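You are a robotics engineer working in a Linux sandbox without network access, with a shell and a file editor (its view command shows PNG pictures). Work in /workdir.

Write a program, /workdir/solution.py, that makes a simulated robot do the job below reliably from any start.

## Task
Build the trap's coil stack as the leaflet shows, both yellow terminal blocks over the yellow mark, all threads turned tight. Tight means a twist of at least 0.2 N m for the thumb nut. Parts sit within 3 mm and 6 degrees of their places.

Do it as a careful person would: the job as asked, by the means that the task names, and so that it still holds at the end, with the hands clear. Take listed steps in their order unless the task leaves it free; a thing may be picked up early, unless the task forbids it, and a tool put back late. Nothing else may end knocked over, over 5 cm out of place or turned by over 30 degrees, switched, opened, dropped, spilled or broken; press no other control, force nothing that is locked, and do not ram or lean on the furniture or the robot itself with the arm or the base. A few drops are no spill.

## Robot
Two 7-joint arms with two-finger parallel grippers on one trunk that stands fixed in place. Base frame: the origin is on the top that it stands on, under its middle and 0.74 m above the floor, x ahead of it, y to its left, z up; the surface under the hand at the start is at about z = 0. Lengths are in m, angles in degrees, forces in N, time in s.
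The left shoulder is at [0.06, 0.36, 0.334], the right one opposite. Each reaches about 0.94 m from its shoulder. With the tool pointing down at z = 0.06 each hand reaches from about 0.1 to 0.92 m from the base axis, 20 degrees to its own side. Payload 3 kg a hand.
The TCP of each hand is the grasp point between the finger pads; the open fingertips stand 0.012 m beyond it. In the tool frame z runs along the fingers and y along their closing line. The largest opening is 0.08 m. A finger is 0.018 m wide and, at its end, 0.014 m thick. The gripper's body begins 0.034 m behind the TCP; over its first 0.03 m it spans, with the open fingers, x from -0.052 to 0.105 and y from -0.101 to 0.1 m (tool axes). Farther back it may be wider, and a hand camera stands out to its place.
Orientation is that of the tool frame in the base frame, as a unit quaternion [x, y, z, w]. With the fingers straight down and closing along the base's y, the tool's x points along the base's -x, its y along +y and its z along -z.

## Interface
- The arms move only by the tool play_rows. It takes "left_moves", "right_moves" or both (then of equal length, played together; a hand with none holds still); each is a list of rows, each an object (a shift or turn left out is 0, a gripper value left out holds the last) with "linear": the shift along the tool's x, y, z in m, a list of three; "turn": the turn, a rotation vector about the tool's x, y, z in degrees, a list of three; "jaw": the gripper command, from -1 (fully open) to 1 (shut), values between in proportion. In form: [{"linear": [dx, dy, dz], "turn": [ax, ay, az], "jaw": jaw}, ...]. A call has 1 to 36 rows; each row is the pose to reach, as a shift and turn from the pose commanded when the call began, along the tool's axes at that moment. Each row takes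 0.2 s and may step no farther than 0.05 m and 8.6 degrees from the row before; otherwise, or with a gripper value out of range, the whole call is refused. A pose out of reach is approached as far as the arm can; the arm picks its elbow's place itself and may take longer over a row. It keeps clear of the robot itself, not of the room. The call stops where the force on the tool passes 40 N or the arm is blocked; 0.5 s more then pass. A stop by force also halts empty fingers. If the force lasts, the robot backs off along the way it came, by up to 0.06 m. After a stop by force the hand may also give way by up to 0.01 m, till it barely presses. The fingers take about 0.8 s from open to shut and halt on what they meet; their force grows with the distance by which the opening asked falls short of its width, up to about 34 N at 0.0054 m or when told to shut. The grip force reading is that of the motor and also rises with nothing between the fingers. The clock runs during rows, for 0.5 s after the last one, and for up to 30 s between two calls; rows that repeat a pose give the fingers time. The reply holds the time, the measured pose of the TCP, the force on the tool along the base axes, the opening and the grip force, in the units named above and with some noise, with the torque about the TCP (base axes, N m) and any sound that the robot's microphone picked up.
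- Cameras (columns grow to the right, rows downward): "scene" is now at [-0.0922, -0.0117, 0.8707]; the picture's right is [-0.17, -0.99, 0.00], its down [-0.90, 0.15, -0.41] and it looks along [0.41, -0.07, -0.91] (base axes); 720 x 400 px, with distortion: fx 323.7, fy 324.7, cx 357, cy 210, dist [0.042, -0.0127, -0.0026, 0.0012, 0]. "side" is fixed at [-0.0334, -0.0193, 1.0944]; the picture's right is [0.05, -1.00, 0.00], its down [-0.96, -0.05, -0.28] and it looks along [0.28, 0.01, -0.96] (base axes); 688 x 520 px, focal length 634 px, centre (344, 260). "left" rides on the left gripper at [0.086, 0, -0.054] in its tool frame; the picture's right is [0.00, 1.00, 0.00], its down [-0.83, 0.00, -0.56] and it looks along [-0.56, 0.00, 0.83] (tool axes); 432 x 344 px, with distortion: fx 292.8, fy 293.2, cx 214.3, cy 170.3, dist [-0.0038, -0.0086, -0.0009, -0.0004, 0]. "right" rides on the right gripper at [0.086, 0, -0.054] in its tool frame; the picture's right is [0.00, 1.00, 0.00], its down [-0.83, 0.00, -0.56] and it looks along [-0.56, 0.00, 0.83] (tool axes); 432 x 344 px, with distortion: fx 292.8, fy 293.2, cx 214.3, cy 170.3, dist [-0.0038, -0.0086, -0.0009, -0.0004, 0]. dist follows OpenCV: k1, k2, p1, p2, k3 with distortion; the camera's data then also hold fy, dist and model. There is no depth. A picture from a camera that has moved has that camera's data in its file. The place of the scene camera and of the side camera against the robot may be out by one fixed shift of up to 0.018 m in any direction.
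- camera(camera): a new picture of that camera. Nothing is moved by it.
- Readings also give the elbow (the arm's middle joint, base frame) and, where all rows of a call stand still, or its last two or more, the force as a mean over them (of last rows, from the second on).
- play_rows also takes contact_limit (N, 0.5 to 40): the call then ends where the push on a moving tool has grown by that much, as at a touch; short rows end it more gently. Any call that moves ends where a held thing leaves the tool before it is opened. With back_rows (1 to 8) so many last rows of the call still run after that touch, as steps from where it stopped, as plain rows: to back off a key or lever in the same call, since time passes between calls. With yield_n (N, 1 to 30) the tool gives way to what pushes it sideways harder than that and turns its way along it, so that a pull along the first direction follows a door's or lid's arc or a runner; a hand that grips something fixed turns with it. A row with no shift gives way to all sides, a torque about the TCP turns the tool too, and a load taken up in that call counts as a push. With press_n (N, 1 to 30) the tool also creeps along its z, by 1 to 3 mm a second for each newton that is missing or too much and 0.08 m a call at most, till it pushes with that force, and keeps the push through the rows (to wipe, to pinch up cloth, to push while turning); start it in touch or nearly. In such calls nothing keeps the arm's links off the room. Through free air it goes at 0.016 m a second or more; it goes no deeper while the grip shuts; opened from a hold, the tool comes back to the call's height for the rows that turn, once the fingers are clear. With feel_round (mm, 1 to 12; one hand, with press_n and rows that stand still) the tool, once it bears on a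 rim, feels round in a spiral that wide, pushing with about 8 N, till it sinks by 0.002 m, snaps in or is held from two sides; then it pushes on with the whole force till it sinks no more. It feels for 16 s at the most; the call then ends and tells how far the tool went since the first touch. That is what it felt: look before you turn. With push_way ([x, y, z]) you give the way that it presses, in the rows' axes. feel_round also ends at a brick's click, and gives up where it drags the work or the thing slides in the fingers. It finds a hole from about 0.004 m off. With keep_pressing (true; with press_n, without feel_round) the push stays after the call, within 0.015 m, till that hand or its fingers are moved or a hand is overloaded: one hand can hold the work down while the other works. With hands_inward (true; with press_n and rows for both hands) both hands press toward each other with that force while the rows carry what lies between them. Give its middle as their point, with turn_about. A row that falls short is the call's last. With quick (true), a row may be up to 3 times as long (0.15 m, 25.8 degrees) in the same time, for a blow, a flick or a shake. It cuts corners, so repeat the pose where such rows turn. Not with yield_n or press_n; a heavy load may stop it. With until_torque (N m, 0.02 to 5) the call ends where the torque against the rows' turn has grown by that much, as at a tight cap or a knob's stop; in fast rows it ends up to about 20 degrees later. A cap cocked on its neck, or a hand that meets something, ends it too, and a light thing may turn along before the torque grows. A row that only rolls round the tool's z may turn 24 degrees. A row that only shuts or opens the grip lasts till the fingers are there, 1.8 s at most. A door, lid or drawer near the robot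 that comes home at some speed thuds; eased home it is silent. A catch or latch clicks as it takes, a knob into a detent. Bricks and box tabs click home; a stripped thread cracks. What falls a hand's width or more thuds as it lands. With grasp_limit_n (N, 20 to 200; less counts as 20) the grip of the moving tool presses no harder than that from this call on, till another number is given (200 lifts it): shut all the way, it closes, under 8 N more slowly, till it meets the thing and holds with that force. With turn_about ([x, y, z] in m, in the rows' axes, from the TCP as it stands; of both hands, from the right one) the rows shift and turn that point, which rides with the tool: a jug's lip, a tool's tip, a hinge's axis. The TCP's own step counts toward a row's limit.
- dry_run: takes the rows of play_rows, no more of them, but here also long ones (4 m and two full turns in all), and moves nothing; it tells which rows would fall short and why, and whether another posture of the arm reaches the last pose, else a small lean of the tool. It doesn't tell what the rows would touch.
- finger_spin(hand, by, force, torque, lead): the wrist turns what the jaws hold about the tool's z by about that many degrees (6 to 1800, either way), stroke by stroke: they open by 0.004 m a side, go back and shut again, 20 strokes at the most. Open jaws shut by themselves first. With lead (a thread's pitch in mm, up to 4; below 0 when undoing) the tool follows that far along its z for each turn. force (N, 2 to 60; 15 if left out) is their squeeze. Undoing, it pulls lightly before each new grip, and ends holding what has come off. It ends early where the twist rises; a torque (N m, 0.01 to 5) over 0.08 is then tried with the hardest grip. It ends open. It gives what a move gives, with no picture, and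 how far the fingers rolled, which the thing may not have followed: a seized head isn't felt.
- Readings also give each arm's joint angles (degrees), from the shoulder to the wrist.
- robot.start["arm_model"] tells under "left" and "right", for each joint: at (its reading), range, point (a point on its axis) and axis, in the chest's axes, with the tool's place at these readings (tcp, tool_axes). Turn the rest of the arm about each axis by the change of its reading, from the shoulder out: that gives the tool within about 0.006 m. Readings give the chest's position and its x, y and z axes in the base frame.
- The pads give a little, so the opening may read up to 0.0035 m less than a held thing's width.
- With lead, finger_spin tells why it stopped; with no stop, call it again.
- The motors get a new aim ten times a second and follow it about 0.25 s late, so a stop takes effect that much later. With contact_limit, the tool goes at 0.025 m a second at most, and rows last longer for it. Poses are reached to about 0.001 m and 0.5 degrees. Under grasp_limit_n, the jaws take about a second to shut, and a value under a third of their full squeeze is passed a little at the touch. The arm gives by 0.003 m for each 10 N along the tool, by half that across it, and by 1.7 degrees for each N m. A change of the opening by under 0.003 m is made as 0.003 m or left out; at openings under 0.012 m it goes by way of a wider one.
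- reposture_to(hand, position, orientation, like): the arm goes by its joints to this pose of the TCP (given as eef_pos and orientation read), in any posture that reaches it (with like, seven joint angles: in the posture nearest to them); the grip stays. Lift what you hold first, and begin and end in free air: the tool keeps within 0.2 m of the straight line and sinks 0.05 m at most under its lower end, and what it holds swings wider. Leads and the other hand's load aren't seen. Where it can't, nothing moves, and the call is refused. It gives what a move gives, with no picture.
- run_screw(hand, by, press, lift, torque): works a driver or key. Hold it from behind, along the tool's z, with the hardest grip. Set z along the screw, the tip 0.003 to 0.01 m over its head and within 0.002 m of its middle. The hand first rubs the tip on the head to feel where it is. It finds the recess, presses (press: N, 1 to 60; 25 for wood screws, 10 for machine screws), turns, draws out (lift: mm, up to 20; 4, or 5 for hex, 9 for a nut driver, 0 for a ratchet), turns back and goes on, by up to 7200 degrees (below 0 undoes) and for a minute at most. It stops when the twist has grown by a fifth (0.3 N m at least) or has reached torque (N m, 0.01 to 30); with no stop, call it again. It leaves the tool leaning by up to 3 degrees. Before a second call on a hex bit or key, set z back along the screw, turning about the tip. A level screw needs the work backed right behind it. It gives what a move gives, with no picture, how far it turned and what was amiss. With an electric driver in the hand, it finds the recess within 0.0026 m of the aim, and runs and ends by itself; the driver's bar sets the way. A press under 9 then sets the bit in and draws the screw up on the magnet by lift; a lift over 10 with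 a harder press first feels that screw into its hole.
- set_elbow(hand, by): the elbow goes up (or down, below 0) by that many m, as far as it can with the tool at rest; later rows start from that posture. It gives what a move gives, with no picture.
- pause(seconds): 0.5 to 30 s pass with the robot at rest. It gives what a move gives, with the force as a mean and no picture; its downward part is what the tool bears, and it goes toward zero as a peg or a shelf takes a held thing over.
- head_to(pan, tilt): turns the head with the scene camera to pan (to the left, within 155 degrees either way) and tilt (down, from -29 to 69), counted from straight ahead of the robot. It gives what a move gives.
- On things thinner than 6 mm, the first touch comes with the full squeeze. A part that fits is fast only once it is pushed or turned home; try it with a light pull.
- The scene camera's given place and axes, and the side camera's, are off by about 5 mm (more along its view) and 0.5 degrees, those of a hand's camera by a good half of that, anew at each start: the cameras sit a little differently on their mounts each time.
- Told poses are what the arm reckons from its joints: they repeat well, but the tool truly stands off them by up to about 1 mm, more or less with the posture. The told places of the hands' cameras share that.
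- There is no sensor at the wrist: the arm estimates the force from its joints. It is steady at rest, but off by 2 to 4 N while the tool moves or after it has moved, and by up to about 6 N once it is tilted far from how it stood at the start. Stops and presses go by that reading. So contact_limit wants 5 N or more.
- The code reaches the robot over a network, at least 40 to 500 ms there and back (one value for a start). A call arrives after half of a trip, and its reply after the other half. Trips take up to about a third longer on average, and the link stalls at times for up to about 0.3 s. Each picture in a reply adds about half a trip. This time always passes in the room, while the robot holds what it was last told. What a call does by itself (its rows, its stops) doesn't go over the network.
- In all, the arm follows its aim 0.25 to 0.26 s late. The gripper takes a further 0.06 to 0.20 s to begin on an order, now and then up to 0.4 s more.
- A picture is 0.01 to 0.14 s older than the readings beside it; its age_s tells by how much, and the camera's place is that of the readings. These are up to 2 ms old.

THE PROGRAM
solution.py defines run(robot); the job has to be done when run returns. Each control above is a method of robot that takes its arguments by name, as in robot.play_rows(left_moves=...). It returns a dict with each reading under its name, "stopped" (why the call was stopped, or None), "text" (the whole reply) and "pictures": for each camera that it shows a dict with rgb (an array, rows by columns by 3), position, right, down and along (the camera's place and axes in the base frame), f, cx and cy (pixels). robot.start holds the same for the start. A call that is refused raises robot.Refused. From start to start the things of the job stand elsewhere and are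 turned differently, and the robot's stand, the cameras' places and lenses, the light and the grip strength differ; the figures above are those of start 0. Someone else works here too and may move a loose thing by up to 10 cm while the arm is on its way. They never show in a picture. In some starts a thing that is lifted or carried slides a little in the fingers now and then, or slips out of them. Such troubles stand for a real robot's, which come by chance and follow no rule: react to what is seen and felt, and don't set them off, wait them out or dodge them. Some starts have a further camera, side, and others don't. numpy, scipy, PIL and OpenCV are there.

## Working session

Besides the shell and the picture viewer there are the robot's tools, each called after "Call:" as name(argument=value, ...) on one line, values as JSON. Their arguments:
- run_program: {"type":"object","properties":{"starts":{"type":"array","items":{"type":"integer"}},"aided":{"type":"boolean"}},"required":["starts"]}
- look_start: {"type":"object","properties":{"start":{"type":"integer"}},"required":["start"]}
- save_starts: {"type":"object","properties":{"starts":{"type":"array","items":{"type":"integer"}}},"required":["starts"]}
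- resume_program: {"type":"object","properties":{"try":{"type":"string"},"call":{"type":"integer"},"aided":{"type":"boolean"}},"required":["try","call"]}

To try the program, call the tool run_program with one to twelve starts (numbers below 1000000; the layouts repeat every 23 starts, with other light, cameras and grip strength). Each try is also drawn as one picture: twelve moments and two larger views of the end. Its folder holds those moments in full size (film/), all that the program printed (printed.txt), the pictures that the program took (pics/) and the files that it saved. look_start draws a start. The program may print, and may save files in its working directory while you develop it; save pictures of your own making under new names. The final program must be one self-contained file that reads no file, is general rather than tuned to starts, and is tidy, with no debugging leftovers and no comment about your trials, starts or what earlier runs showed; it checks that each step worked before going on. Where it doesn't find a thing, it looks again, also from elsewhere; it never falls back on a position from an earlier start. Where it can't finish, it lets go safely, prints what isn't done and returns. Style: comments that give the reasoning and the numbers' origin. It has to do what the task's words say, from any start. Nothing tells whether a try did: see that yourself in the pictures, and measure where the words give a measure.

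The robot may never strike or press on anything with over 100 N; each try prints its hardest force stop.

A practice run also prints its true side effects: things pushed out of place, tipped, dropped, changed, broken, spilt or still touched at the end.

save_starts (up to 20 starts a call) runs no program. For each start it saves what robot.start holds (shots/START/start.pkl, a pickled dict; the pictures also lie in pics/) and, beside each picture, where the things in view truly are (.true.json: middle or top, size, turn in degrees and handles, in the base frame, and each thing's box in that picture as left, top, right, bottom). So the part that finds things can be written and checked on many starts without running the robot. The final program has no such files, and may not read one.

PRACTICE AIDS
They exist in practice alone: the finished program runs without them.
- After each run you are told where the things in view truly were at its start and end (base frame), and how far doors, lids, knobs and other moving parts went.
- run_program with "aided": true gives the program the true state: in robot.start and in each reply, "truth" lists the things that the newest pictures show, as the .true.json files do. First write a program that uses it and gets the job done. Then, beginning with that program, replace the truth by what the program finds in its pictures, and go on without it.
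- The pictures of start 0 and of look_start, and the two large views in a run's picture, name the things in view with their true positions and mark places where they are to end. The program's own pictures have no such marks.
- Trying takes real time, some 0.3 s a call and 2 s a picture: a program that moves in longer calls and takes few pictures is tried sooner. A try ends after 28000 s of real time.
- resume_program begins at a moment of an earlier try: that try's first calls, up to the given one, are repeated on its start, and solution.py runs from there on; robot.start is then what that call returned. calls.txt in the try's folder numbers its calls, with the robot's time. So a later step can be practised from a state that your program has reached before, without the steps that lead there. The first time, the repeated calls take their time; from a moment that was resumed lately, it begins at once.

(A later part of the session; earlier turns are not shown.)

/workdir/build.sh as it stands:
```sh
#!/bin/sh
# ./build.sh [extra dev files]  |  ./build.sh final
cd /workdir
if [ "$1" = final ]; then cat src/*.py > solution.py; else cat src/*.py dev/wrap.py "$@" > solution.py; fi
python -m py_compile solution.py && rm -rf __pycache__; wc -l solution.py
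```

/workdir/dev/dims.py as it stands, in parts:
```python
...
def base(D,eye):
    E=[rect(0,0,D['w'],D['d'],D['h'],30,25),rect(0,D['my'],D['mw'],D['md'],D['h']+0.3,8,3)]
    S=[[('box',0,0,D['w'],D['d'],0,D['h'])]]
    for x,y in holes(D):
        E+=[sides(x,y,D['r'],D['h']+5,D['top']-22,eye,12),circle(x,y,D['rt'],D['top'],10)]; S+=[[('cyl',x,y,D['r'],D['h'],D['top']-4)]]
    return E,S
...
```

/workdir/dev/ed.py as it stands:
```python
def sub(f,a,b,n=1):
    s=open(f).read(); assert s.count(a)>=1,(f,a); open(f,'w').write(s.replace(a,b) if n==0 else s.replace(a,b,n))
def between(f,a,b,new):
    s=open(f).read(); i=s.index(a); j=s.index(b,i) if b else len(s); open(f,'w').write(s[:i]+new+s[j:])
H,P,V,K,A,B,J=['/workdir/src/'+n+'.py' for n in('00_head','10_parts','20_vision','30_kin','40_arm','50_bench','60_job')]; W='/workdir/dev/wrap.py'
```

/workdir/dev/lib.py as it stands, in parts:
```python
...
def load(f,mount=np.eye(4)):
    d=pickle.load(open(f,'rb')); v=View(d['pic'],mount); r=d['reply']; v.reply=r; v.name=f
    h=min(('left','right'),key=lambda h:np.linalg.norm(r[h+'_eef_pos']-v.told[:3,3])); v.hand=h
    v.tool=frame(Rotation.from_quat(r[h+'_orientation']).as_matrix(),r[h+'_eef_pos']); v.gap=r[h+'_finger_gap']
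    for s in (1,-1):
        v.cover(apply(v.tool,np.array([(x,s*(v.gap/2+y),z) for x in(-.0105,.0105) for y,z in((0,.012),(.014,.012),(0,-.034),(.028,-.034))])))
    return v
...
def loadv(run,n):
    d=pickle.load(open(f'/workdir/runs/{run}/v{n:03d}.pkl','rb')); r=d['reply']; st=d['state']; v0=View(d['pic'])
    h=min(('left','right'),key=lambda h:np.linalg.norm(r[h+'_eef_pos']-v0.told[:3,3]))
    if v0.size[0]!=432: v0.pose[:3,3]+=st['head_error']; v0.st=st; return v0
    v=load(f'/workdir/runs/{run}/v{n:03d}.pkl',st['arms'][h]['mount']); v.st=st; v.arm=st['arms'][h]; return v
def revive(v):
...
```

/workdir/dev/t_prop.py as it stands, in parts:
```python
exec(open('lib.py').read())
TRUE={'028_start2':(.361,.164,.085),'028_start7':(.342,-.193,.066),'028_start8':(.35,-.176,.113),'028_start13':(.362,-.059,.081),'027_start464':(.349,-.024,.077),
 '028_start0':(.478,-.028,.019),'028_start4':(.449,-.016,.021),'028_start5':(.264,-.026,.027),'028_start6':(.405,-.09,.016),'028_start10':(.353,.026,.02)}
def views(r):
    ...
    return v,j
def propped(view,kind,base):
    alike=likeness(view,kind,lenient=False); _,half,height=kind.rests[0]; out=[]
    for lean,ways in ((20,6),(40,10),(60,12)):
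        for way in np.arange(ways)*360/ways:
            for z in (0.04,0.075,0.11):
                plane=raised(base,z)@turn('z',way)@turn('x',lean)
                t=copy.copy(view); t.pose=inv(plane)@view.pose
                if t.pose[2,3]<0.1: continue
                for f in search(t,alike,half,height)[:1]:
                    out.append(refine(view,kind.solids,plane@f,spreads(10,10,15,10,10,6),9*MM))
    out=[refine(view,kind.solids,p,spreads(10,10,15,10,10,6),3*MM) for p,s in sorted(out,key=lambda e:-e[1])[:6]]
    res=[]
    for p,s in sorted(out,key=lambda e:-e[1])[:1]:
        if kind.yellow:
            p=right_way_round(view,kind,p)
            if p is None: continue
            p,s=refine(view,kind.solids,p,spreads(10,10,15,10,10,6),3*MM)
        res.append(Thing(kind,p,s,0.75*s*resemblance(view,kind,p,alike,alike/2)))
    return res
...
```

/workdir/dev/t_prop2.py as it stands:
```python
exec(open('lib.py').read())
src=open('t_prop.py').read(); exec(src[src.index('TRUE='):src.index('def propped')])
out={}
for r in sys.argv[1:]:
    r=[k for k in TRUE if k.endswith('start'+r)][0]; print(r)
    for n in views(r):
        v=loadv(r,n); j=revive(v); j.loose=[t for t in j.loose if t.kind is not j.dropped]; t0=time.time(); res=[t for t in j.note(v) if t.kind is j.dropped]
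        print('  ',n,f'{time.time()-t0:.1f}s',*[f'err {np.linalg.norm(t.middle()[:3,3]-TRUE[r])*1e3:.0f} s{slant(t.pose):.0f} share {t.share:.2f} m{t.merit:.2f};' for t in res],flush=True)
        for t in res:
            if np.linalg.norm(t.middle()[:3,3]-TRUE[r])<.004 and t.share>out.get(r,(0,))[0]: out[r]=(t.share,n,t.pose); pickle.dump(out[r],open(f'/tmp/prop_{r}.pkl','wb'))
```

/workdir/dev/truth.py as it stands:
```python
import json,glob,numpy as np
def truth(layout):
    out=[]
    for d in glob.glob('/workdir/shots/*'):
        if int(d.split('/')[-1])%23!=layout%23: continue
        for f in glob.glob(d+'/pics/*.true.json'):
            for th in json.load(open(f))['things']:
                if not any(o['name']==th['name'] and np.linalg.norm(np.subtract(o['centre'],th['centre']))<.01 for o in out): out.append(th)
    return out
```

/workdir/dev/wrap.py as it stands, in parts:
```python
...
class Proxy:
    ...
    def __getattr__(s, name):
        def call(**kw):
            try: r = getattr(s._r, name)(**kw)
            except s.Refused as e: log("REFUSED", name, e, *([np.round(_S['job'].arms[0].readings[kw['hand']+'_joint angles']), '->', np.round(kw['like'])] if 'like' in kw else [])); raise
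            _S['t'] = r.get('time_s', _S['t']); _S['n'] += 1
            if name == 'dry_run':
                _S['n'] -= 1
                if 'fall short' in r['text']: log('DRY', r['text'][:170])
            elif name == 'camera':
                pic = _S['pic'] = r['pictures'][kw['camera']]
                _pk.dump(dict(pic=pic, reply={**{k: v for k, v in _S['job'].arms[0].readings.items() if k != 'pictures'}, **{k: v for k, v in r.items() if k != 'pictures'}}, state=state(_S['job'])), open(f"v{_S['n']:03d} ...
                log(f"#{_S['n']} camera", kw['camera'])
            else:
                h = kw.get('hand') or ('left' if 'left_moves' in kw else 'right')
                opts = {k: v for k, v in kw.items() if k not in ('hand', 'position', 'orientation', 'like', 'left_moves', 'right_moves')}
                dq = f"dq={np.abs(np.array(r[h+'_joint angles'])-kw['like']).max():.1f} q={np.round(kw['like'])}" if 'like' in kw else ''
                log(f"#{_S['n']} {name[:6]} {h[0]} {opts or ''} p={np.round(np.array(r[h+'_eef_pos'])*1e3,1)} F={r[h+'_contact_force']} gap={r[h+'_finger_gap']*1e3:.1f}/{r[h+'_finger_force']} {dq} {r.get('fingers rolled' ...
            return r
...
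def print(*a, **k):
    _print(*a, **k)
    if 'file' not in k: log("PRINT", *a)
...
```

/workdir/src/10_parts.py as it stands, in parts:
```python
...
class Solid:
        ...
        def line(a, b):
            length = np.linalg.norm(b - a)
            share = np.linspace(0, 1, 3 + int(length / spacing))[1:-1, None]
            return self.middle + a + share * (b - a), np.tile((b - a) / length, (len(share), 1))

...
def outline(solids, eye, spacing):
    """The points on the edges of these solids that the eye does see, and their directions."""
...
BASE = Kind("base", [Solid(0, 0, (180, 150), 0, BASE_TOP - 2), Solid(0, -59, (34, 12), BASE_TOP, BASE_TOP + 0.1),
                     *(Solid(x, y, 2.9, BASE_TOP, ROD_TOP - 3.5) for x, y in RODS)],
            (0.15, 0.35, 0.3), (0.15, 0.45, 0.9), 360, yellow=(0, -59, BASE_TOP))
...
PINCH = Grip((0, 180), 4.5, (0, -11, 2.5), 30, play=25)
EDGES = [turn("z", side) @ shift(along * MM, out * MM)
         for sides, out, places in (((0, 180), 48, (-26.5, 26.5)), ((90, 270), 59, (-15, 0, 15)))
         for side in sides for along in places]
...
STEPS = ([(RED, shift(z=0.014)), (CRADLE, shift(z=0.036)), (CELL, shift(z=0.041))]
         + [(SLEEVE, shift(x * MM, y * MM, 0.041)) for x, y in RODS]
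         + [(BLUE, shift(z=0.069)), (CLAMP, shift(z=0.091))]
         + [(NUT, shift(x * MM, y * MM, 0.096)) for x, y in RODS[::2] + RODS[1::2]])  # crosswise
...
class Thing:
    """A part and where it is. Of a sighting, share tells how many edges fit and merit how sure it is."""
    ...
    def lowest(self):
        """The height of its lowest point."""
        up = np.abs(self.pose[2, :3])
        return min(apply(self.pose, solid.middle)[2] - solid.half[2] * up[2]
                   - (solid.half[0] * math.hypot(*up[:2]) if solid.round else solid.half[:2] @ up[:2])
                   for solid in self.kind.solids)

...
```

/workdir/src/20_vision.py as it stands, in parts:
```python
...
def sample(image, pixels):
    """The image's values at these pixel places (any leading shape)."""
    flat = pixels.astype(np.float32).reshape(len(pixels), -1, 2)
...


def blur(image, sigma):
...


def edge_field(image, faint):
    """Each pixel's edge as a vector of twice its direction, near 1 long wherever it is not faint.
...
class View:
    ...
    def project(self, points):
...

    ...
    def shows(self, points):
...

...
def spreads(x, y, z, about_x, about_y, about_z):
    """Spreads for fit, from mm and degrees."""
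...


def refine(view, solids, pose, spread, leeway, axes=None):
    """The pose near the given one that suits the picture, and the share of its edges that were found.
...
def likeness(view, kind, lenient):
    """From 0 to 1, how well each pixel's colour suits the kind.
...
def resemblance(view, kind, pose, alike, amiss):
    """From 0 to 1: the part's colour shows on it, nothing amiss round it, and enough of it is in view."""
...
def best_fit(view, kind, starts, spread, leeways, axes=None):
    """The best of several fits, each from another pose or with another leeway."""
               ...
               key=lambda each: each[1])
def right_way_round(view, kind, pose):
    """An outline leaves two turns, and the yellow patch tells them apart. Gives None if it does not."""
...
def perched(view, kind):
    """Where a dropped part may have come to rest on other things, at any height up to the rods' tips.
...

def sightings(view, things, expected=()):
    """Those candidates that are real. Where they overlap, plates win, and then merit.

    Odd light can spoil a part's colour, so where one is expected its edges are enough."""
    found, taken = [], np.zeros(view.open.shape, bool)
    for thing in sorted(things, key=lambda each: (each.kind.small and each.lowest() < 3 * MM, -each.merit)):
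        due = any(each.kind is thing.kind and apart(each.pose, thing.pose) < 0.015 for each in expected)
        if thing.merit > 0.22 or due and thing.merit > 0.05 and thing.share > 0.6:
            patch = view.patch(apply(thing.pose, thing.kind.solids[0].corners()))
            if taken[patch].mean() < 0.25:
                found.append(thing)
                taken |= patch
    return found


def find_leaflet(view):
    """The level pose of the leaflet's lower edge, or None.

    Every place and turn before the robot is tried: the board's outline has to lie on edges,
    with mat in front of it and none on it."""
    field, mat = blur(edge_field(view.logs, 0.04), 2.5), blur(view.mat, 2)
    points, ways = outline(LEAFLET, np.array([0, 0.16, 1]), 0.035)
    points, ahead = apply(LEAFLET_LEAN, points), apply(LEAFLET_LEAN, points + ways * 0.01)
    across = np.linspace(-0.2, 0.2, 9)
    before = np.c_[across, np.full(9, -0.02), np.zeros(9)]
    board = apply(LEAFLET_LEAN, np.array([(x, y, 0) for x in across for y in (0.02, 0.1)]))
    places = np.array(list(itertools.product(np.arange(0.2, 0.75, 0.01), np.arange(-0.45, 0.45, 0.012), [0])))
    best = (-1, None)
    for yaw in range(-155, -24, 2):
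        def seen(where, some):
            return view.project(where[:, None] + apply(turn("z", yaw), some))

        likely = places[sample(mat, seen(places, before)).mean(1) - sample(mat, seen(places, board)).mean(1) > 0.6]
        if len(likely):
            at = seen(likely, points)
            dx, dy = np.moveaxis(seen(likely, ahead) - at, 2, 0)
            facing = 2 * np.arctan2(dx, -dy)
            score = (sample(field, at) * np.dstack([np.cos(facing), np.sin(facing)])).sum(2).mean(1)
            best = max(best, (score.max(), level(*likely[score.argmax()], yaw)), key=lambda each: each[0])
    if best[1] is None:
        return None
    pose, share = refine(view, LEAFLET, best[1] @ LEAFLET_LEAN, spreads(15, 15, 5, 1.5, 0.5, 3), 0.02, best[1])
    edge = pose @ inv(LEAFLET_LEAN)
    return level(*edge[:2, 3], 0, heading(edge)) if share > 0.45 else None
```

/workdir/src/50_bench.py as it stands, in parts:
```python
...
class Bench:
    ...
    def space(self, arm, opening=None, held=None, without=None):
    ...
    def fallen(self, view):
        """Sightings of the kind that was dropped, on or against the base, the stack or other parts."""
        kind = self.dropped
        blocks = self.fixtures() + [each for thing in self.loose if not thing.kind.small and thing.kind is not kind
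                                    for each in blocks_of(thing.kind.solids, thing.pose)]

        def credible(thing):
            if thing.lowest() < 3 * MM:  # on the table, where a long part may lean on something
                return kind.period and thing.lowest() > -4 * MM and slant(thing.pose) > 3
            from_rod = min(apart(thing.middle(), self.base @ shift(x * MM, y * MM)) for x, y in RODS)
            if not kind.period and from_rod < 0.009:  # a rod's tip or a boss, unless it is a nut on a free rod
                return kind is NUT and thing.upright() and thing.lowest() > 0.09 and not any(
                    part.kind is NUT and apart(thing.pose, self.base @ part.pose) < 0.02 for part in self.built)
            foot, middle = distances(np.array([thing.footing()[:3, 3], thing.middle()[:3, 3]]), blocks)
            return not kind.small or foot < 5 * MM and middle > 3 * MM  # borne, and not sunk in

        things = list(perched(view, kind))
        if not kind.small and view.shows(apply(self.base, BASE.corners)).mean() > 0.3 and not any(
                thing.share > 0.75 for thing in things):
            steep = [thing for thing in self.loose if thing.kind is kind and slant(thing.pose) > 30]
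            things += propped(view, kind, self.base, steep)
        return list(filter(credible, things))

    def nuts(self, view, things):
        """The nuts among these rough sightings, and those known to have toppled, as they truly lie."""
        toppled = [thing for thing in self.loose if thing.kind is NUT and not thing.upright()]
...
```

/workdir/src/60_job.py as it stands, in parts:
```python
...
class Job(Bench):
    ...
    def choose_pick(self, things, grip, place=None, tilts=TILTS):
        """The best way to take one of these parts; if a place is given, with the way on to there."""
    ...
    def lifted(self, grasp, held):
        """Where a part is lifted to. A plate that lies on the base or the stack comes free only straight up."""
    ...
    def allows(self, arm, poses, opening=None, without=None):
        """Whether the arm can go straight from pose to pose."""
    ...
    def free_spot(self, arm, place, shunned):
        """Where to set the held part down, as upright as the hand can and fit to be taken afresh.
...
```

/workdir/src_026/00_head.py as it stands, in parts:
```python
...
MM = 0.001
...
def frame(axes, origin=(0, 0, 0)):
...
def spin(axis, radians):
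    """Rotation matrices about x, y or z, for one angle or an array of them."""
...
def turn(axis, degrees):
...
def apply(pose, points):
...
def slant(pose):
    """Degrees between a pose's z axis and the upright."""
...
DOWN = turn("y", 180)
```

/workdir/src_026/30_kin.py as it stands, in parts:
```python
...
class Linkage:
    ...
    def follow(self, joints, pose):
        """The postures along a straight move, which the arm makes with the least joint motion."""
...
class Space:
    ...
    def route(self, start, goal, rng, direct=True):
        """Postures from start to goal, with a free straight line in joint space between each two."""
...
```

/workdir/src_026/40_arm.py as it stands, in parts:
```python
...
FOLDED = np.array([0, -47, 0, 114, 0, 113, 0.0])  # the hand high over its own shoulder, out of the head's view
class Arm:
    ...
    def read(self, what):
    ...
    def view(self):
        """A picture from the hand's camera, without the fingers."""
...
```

```bash
cd /workdir; cat > /tmp/e.py <<'EOF'
exec(open('/workdir/dev/ed.py').read())
between(V,'def propped(','def sightings(','''def along_edges(field, at, ahead):
    """For each row of pixels, how well the edges there run the way to the pixels ahead of them."""
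    dx, dy = np.moveaxis(ahead - at, 2, 0)
    facing = 2 * np.arctan2(dx, -dy)
    return (sample(field, at) * np.dstack([np.cos(facing), np.sin(facing)])).sum(2).mean(1)


def propped(view, kind, base, rng):
    """Where a dropped plate may be caught on the rods at a steep lean: a list of one or none.

    Poses are strewn over the base, and each takes the best of many random steps, ever shorter ones:
    toward edges under its edges, and its colour inside its rim and not outside. It has to face the
    camera, since edge-on it would fit any straight line. False poses then get a share of 0.6 at most."""
    count, tries = 96, 50
    alike, field = likeness(view, kind, lenient=False), edge_field(view.logs, 0.04) * view.open[..., None]
    edges, ways = outline(kind.solids, np.array([0, 0, 1]), 0.02)
    rim = np.array([apply(edge, np.array([x, 0, 5]) * MM) for edge in EDGES for x in (-4, 4)])
    points = np.vstack([edges, edges + ways * MM, rim * [0.88, 0.88, 1], rim * [1.15, 1.15, 1]])
    way, lean, yaw = np.radians(rng.uniform([0, 25, 0], [360, 75, 360], (count, 3))).T
    axes = spin("z", way) @ spin("x", lean) @ spin("z", yaw)
    places = base[:3, 3] + rng.normal([0, 0, 0.07], 0.025, (count, 3))
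    for stride, soft in np.geomspace([1, 5], [0.1, 1.5], 14):
        steps = rng.normal(0, stride, (count, tries, 6)) * np.sqrt(rng.random((count, tries, 1)))
        steps[:, 0] = 0
        axes = Rotation.from_rotvec(0.3 * steps[..., 3:].reshape(-1, 3)).as_matrix() @ axes.repeat(tries, 0)
        places = 0.025 * steps[..., :3].reshape(-1, 3) + places.repeat(tries, 0)
        pixels = view.project((points @ axes.swapaxes(1, 2) + places[:, None]).astype(np.float32))
        at, ahead, inside, outside = np.split(pixels, np.cumsum([len(edges), len(edges), len(rim)]), axis=1)
        tinted, sight = blur(alike * view.open, soft), view.pose[:3, 3] - places
        score = (along_edges(blur(field, soft), at, ahead) * math.sqrt(soft)
                 + (sample(tinted, inside) - 0.7 * sample(tinted, outside)).mean(1))
        score *= ((axes[..., 2] * sight).sum(1) > 0.45 * np.linalg.norm(sight, axis=1)) * (places[:, 2] < 0.12)
        best = score.reshape(count, tries).argmax(1) + np.arange(count) * tries
        axes, places, score = axes[best], places[best], score[best]
    starts = [frame(axes[k], places[k]) @ turn("z", end) for k in score.argsort()[-8:]
              for end in range(0, kind.period, 180)]
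    pose, share = best_fit(view, kind, starts, spreads(10, 10, 15, 10, 10, 6), [5 * MM])
    pose = right_way_round(view, kind, pose) if kind.yellow else pose
    if pose is None or share < 0.68:
        return []
    return [Thing(kind, pose, share, share * resemblance(view, kind, pose, alike, alike / 2))]


''')
sub(V,'''            at = seen(likely, points)
            dx, dy = np.moveaxis(seen(likely, ahead) - at, 2, 0)
            facing = 2 * np.arctan2(dx, -dy)
            score = (sample(field, at) * np.dstack([np.cos(facing), np.sin(facing)])).sum(2).mean(1)
''','''            score = along_edges(field, seen(likely, points), seen(likely, ahead))
''')
between(B,'        things = list(perched(view, kind))','        return list(filter(credible, things))','''        things = list(perched(view, kind))
        if not kind.small:
            for known in self.loose:  # a steep plate that has been found fits again from any side
                if known.kind is kind and slant(known.pose) > 30:
                    pose, share = refine(view, kind.solids, known.pose, spreads(2, 2, 3, 2, 2, 1), 4 * MM)
                    things += [Thing(kind, pose, share, known.merit)] if share > 0.6 else []
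            if view.shows(apply(self.base, BASE.corners)).mean() > 0.3 and all(each.share < 0.72 for each in things):
                things += propped(view, kind, self.base, self.rng)
''')
EOF
python /tmp/e.py; ./build.sh final; cd dev; cat > t_prop5.py <<'EOF'
exec(open('lib.py').read())
src=open('t_prop.py').read(); exec(src[src.index('TRUE='):src.index('def propped')])
for r in ['028_start2','028_start7','028_start8','028_start13','027_start464','028_start5']:
    _,n,pose=pickle.load(open(f'/tmp/prop_{r}.pkl','rb')); v=loadv(r,n); j=revive(v); k=j.dropped
    j.overview=loadv(r,4) if os.path.exists(f'/workdir/runs/{r}/v004.pkl') else loadv(r,1)
    for a in j.arms: a.parked=FOLDED
    t=Thing(k,pose,.8,.5); j.loose=[x for x in j.loose if x.kind is not k]+[t]; place=[p for kk,p in STEPS if kk is k][0]
    print(r,k.name,f's{slant(pose):.0f} low {t.lowest():.3f}')
    for i,g in enumerate(k.grips):
        t0=time.time(); p=j.choose_pick([t],g)
        print('   grip',i,p and f'{p.arm.name} tilt {p.tilt} cost {p.cost:.1f} lean {slant(p.grasp@DOWN):.0f}',f'{time.time()-t0:.1f}s',end=' ')
        if p and g is PINCH:
            a=p.arm; path=[p.joints]
            for q in (p.grasp,j.lifted(p.grasp,p.held)): path=np.vstack([path,a.linkage.follow(path[-1],q)])
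            print('lift ok',j.space(a,g.opening,without=t).allows(path),end=' ')
            a.held,a.grip,a.aim=p.held,g,j.lifted(p.grasp,p.held); j.readings[a.name+'_joint angles']=path[-1]; j.active=a; j.loose.remove(t); t0=time.time()
            q,seat,th=j.free_spot(a,place,[]); rt=j.space(a,g.opening,a.held).route(path[-1],q,j.rng)
            print('spot',seat[:3,3],'route',rt and len(rt),f'{time.time()-t0:.1f}s',end='')
        print()
EOF
(timeout 570 python t_prop5.py > /tmp/o1.txt 2>&1 &  timeout 570 python t_prop2.py 2 13 464 > /tmp/o2.txt 2>&1; wait); cat /tmp/o1.txt /tmp/o2.txt
```

```text
1969 solution.py
028_start2 blue coil s49 low 0.040
   grip 0 None 0.2s 
   grip 1 None 0.0s 
   grip 2 right tilt 0 cost 1.3 lean 41 0.3s lift ok True spot [0.423 0.316 0.068] route 4 0.7s
028_start7 cell cradle s67 low 0.020
   grip 0 None 0.1s 
   grip 1 None 0.0s 
   grip 2 left tilt 0 cost 1.4 lean 23 0.1s lift ok True spot [0.44  0.146 0.068] route 3 0.4s
028_start8 clamp plate s11 low 0.091
   grip 0 right tilt 0 cost 1.1 lean 11 0.6s 
   grip 1 None 0.0s 
028_start13 cell cradle s41 low 0.037
   grip 0 right tilt 15 cost 2.8 lean 26 0.2s 
   grip 1 right tilt 15 cost 3.0 lean 43 0.4s 
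   grip 2 right tilt 0 cost 1.0 lean 49 0.1s lift ok True spot [0.371 0.151 0.083] route 2 0.4s
027_start464 cell cradle s49 low 0.037
   grip 0 None 0.2s 
   grip 1 None 0.0s 
   grip 2 left tilt 0 cost -0.1 lean 41 0.1s lift ok True spot [0.523 0.501 0.068] route 3 0.7s
028_start5 cell cradle s22 low 0.001
   grip 0 left tilt 15 cost 3.9 lean 26 0.3s 
   grip 1 left tilt 0 cost 1.7 lean 22 0.3s 
   grip 2 None 0.3s 
028_start2
   192 24.8s err 1 s48 share 0.82 m0.43;
   194 25.9s err 1 s49 share 0.77 m0.55;
   198 24.5s err 1 s49 share 0.75 m0.46;
   200 23.7s err 1 s49 share 0.80 m0.49;
   202 21.9s err 2 s49 share 0.77 m0.50;
   204 18.4s err 1 s48 share 0.83 m0.51;
   206 17.6s
028_start13
   52 8.9s
   54 8.0s
   56 6.6s
   58 6.8s
   60 6.8s err 1 s42 share 0.87 m0.70;
   62 4.2s err 1 s41 share 0.80 m0.47;
   64 7.3s err 1 s41 share 0.88 m0.74;
027_start464
   46 8.6s err 2 s49 share 0.94 m0.54;
   48 9.4s err 2 s48 share 0.82 m0.61;
   50 9.5s
   52 7.5s err 5 s47 share 0.79 m0.59;
   56 7.9s err 2 s48 share 0.85 m0.62;
   59 7.6s err 1 s48 share 0.92 m0.69;
```

```bash
cd /workdir; ls; wc -l src/*.py; cat build.sh; ls dev; cat dev/drops.py; cat dev/rods_data.py
```

```text
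build.sh
dev
pics
runs
shots
solution.py
src
src_019
src_021
src_024
src_025
src_026
start0
   106 src/00_head.py
   211 src/10_parts.py
   471 src/20_vision.py
   279 src/30_kin.py
   124 src/40_arm.py
   282 src/50_bench.py
   496 src/60_job.py
  1969 total
#!/bin/sh
# ./build.sh [extra dev files]  |  ./build.sh final
cd /workdir
if [ "$1" = final ]; then cat src/*.py > solution.py; else cat src/*.py dev/wrap.py "$@" > solution.py; fi
python -m py_compile solution.py && rm -rf __pycache__; wc -l solution.py
base0.py
bases.pkl
brief.sh
cal.py
dims.py
drops.py
e1.py
e2.py
e3.py
e4.py
e5.py
e5base.py
e6.py
ed.py
fake.py
final_026.txt
fits5.pkl
gen_tight.py
kin0.py
lib.py
mont.py
note5.pkl
nutres.npy
nutset.pkl
nutset2.pkl
nutset5.pkl
probe_s.pkl
rods_data.py
t_allow.py
t_c.py
t_col.py
t_crop.py
t_dims.py
t_disp.py
t_dq.py
t_dq2.py
t_dq3.py
t_dq4.py
t_dq5.py
t_dq6.py
t_drop.py
t_g128.py
t_g2.py
t_grip.py
t_grip2.py
t_hard.py
t_l12.py
t_l12b.py
t_leaf.py
t_leaf2.py
t_lf.py
t_lf2.py
t_mat.py
t_miss.py
t_note5.py
t_note6.py
t_nutset.py
t_nutset2.py
t_nutset3.py
t_nutset4.py
t_nutset5.py
t_park.py
t_pick7.py
t_post.py
t_post2.py
t_probe.py
t_probe2.py
t_probe3.py
t_probe4.py
t_probe5.py
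t_prof.py
t_prop.py
t_prop2.py
t_prop3.py
t_prop4.py
t_prop5.py
t_reach.py
t_ref.py
t_ref2.py
t_regr.py
t_rows.py
t_s3.py
t_scene.py
t_settle.py
t_show5.py
t_sight.py
t_sits.py
t_sits2.py
t_sits4.py
t_slips.py
t_slips2.py
t_spare.py
t_spare2.py
t_spare3.py
t_tint.py
t_v.py
t_wall.py
t_wall2.py
truth.py
tumble.py
unused.py
util.py
vis0.py
wrap.py
x_margin.py
x_probe.py
x_probe2.py
x_probe3.py


# ---- practice only: lets parts fall near the base, to try the recovery
_put = Job.put
_D = dict(rng=None, done=set())
def _put2(self, arm, entry):
    if _D['rng'] is None:
        _D['rng'] = np.random.default_rng(int(abs(self.base[0, 3] * 1e7)) % 100000)
    rng, kind, step = _D['rng'], arm.held.kind, len(self.built)
    if step not in _D['done']:
        _D['done'].add(step)
        if rng.random() < (0.6 if kind.count == 1 else 0.2):
            self.travel(arm, entry.joints)
            for _ in range(20):
                a, d = rng.uniform(0, 6.283), rng.uniform(0.06, 0.085) if kind.small else rng.uniform(0.105, 0.135)
                goal = shift(d * math.cos(a), d * math.sin(a), rng.uniform(0, 0.02)) @ arm.aim
                if self.allows(arm, [goal]): break
            arm.slide(goal)
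            held, arm.held = arm.held, None
            arm.set_jaws(kind.grip.opening); arm.lost_at = arm.pose()
            print(f"FORCED DROP of {kind.name} step {step} at base", (apply(inv(self.base), (arm.pose() @ held.pose)[:3, 3]) * 1e3).round())
            raise Trouble("forced slip")
    return _put(self, arm, entry)
Job.put = _put2
Job.tighten_real = Job.tighten


# ---- practice only: lets one plate fall onto the rods and pictures it
_put = Job.put
_D = dict(rng=None)
class _Done(BaseException): pass
def _put2(self, arm, entry):
    if _D['rng'] is None:
        _D['rng'] = np.random.default_rng(int(abs(self.base[0, 3] * 1e7)) % 100000)
        _D['kind'] = [RED, RED, RED, CRADLE, CRADLE, CRADLE, BLUE, CLAMP][_D['rng'].integers(8)]
    rng, kind = _D['rng'], arm.held.kind
    if kind is _D['kind']:
        self.travel(arm, entry.joints)
        for _ in range(30):
            a, d = rng.uniform(0, 6.283), rng.uniform(0.018, 0.095)
            goal = shift(d * math.cos(a), d * math.sin(a), rng.uniform(0, 0.02)) @ arm.aim @ turn("z", rng.normal(0, 12))
            if self.allows(arm, [goal]): break
        arm.slide(goal)
        held, arm.held = arm.held, None
        arm.set_jaws(kind.grip.opening)
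        print(f"FORCED DROP of {kind.name} at base", (apply(inv(self.base), (arm.pose() @ held.pose)[:3, 3]) * 1e3).round())
        self.dropped = kind
        self.rise(arm); arm.view()
        spot = (arm.pose() @ held.pose)[:3, 3] * [1, 1, 0]
        for k in range(4): self.look_at(spot, 0.27, k)
        for k in range(3): self.look_at(self.base[:3, 3] + [0, 0, 0.05], 0.3, k)
        raise _Done
    return _put(self, arm, entry)
Job.put = _put2
_run2 = run
def run(robot):
    try: _run2(robot)
    except _Done: pass
```

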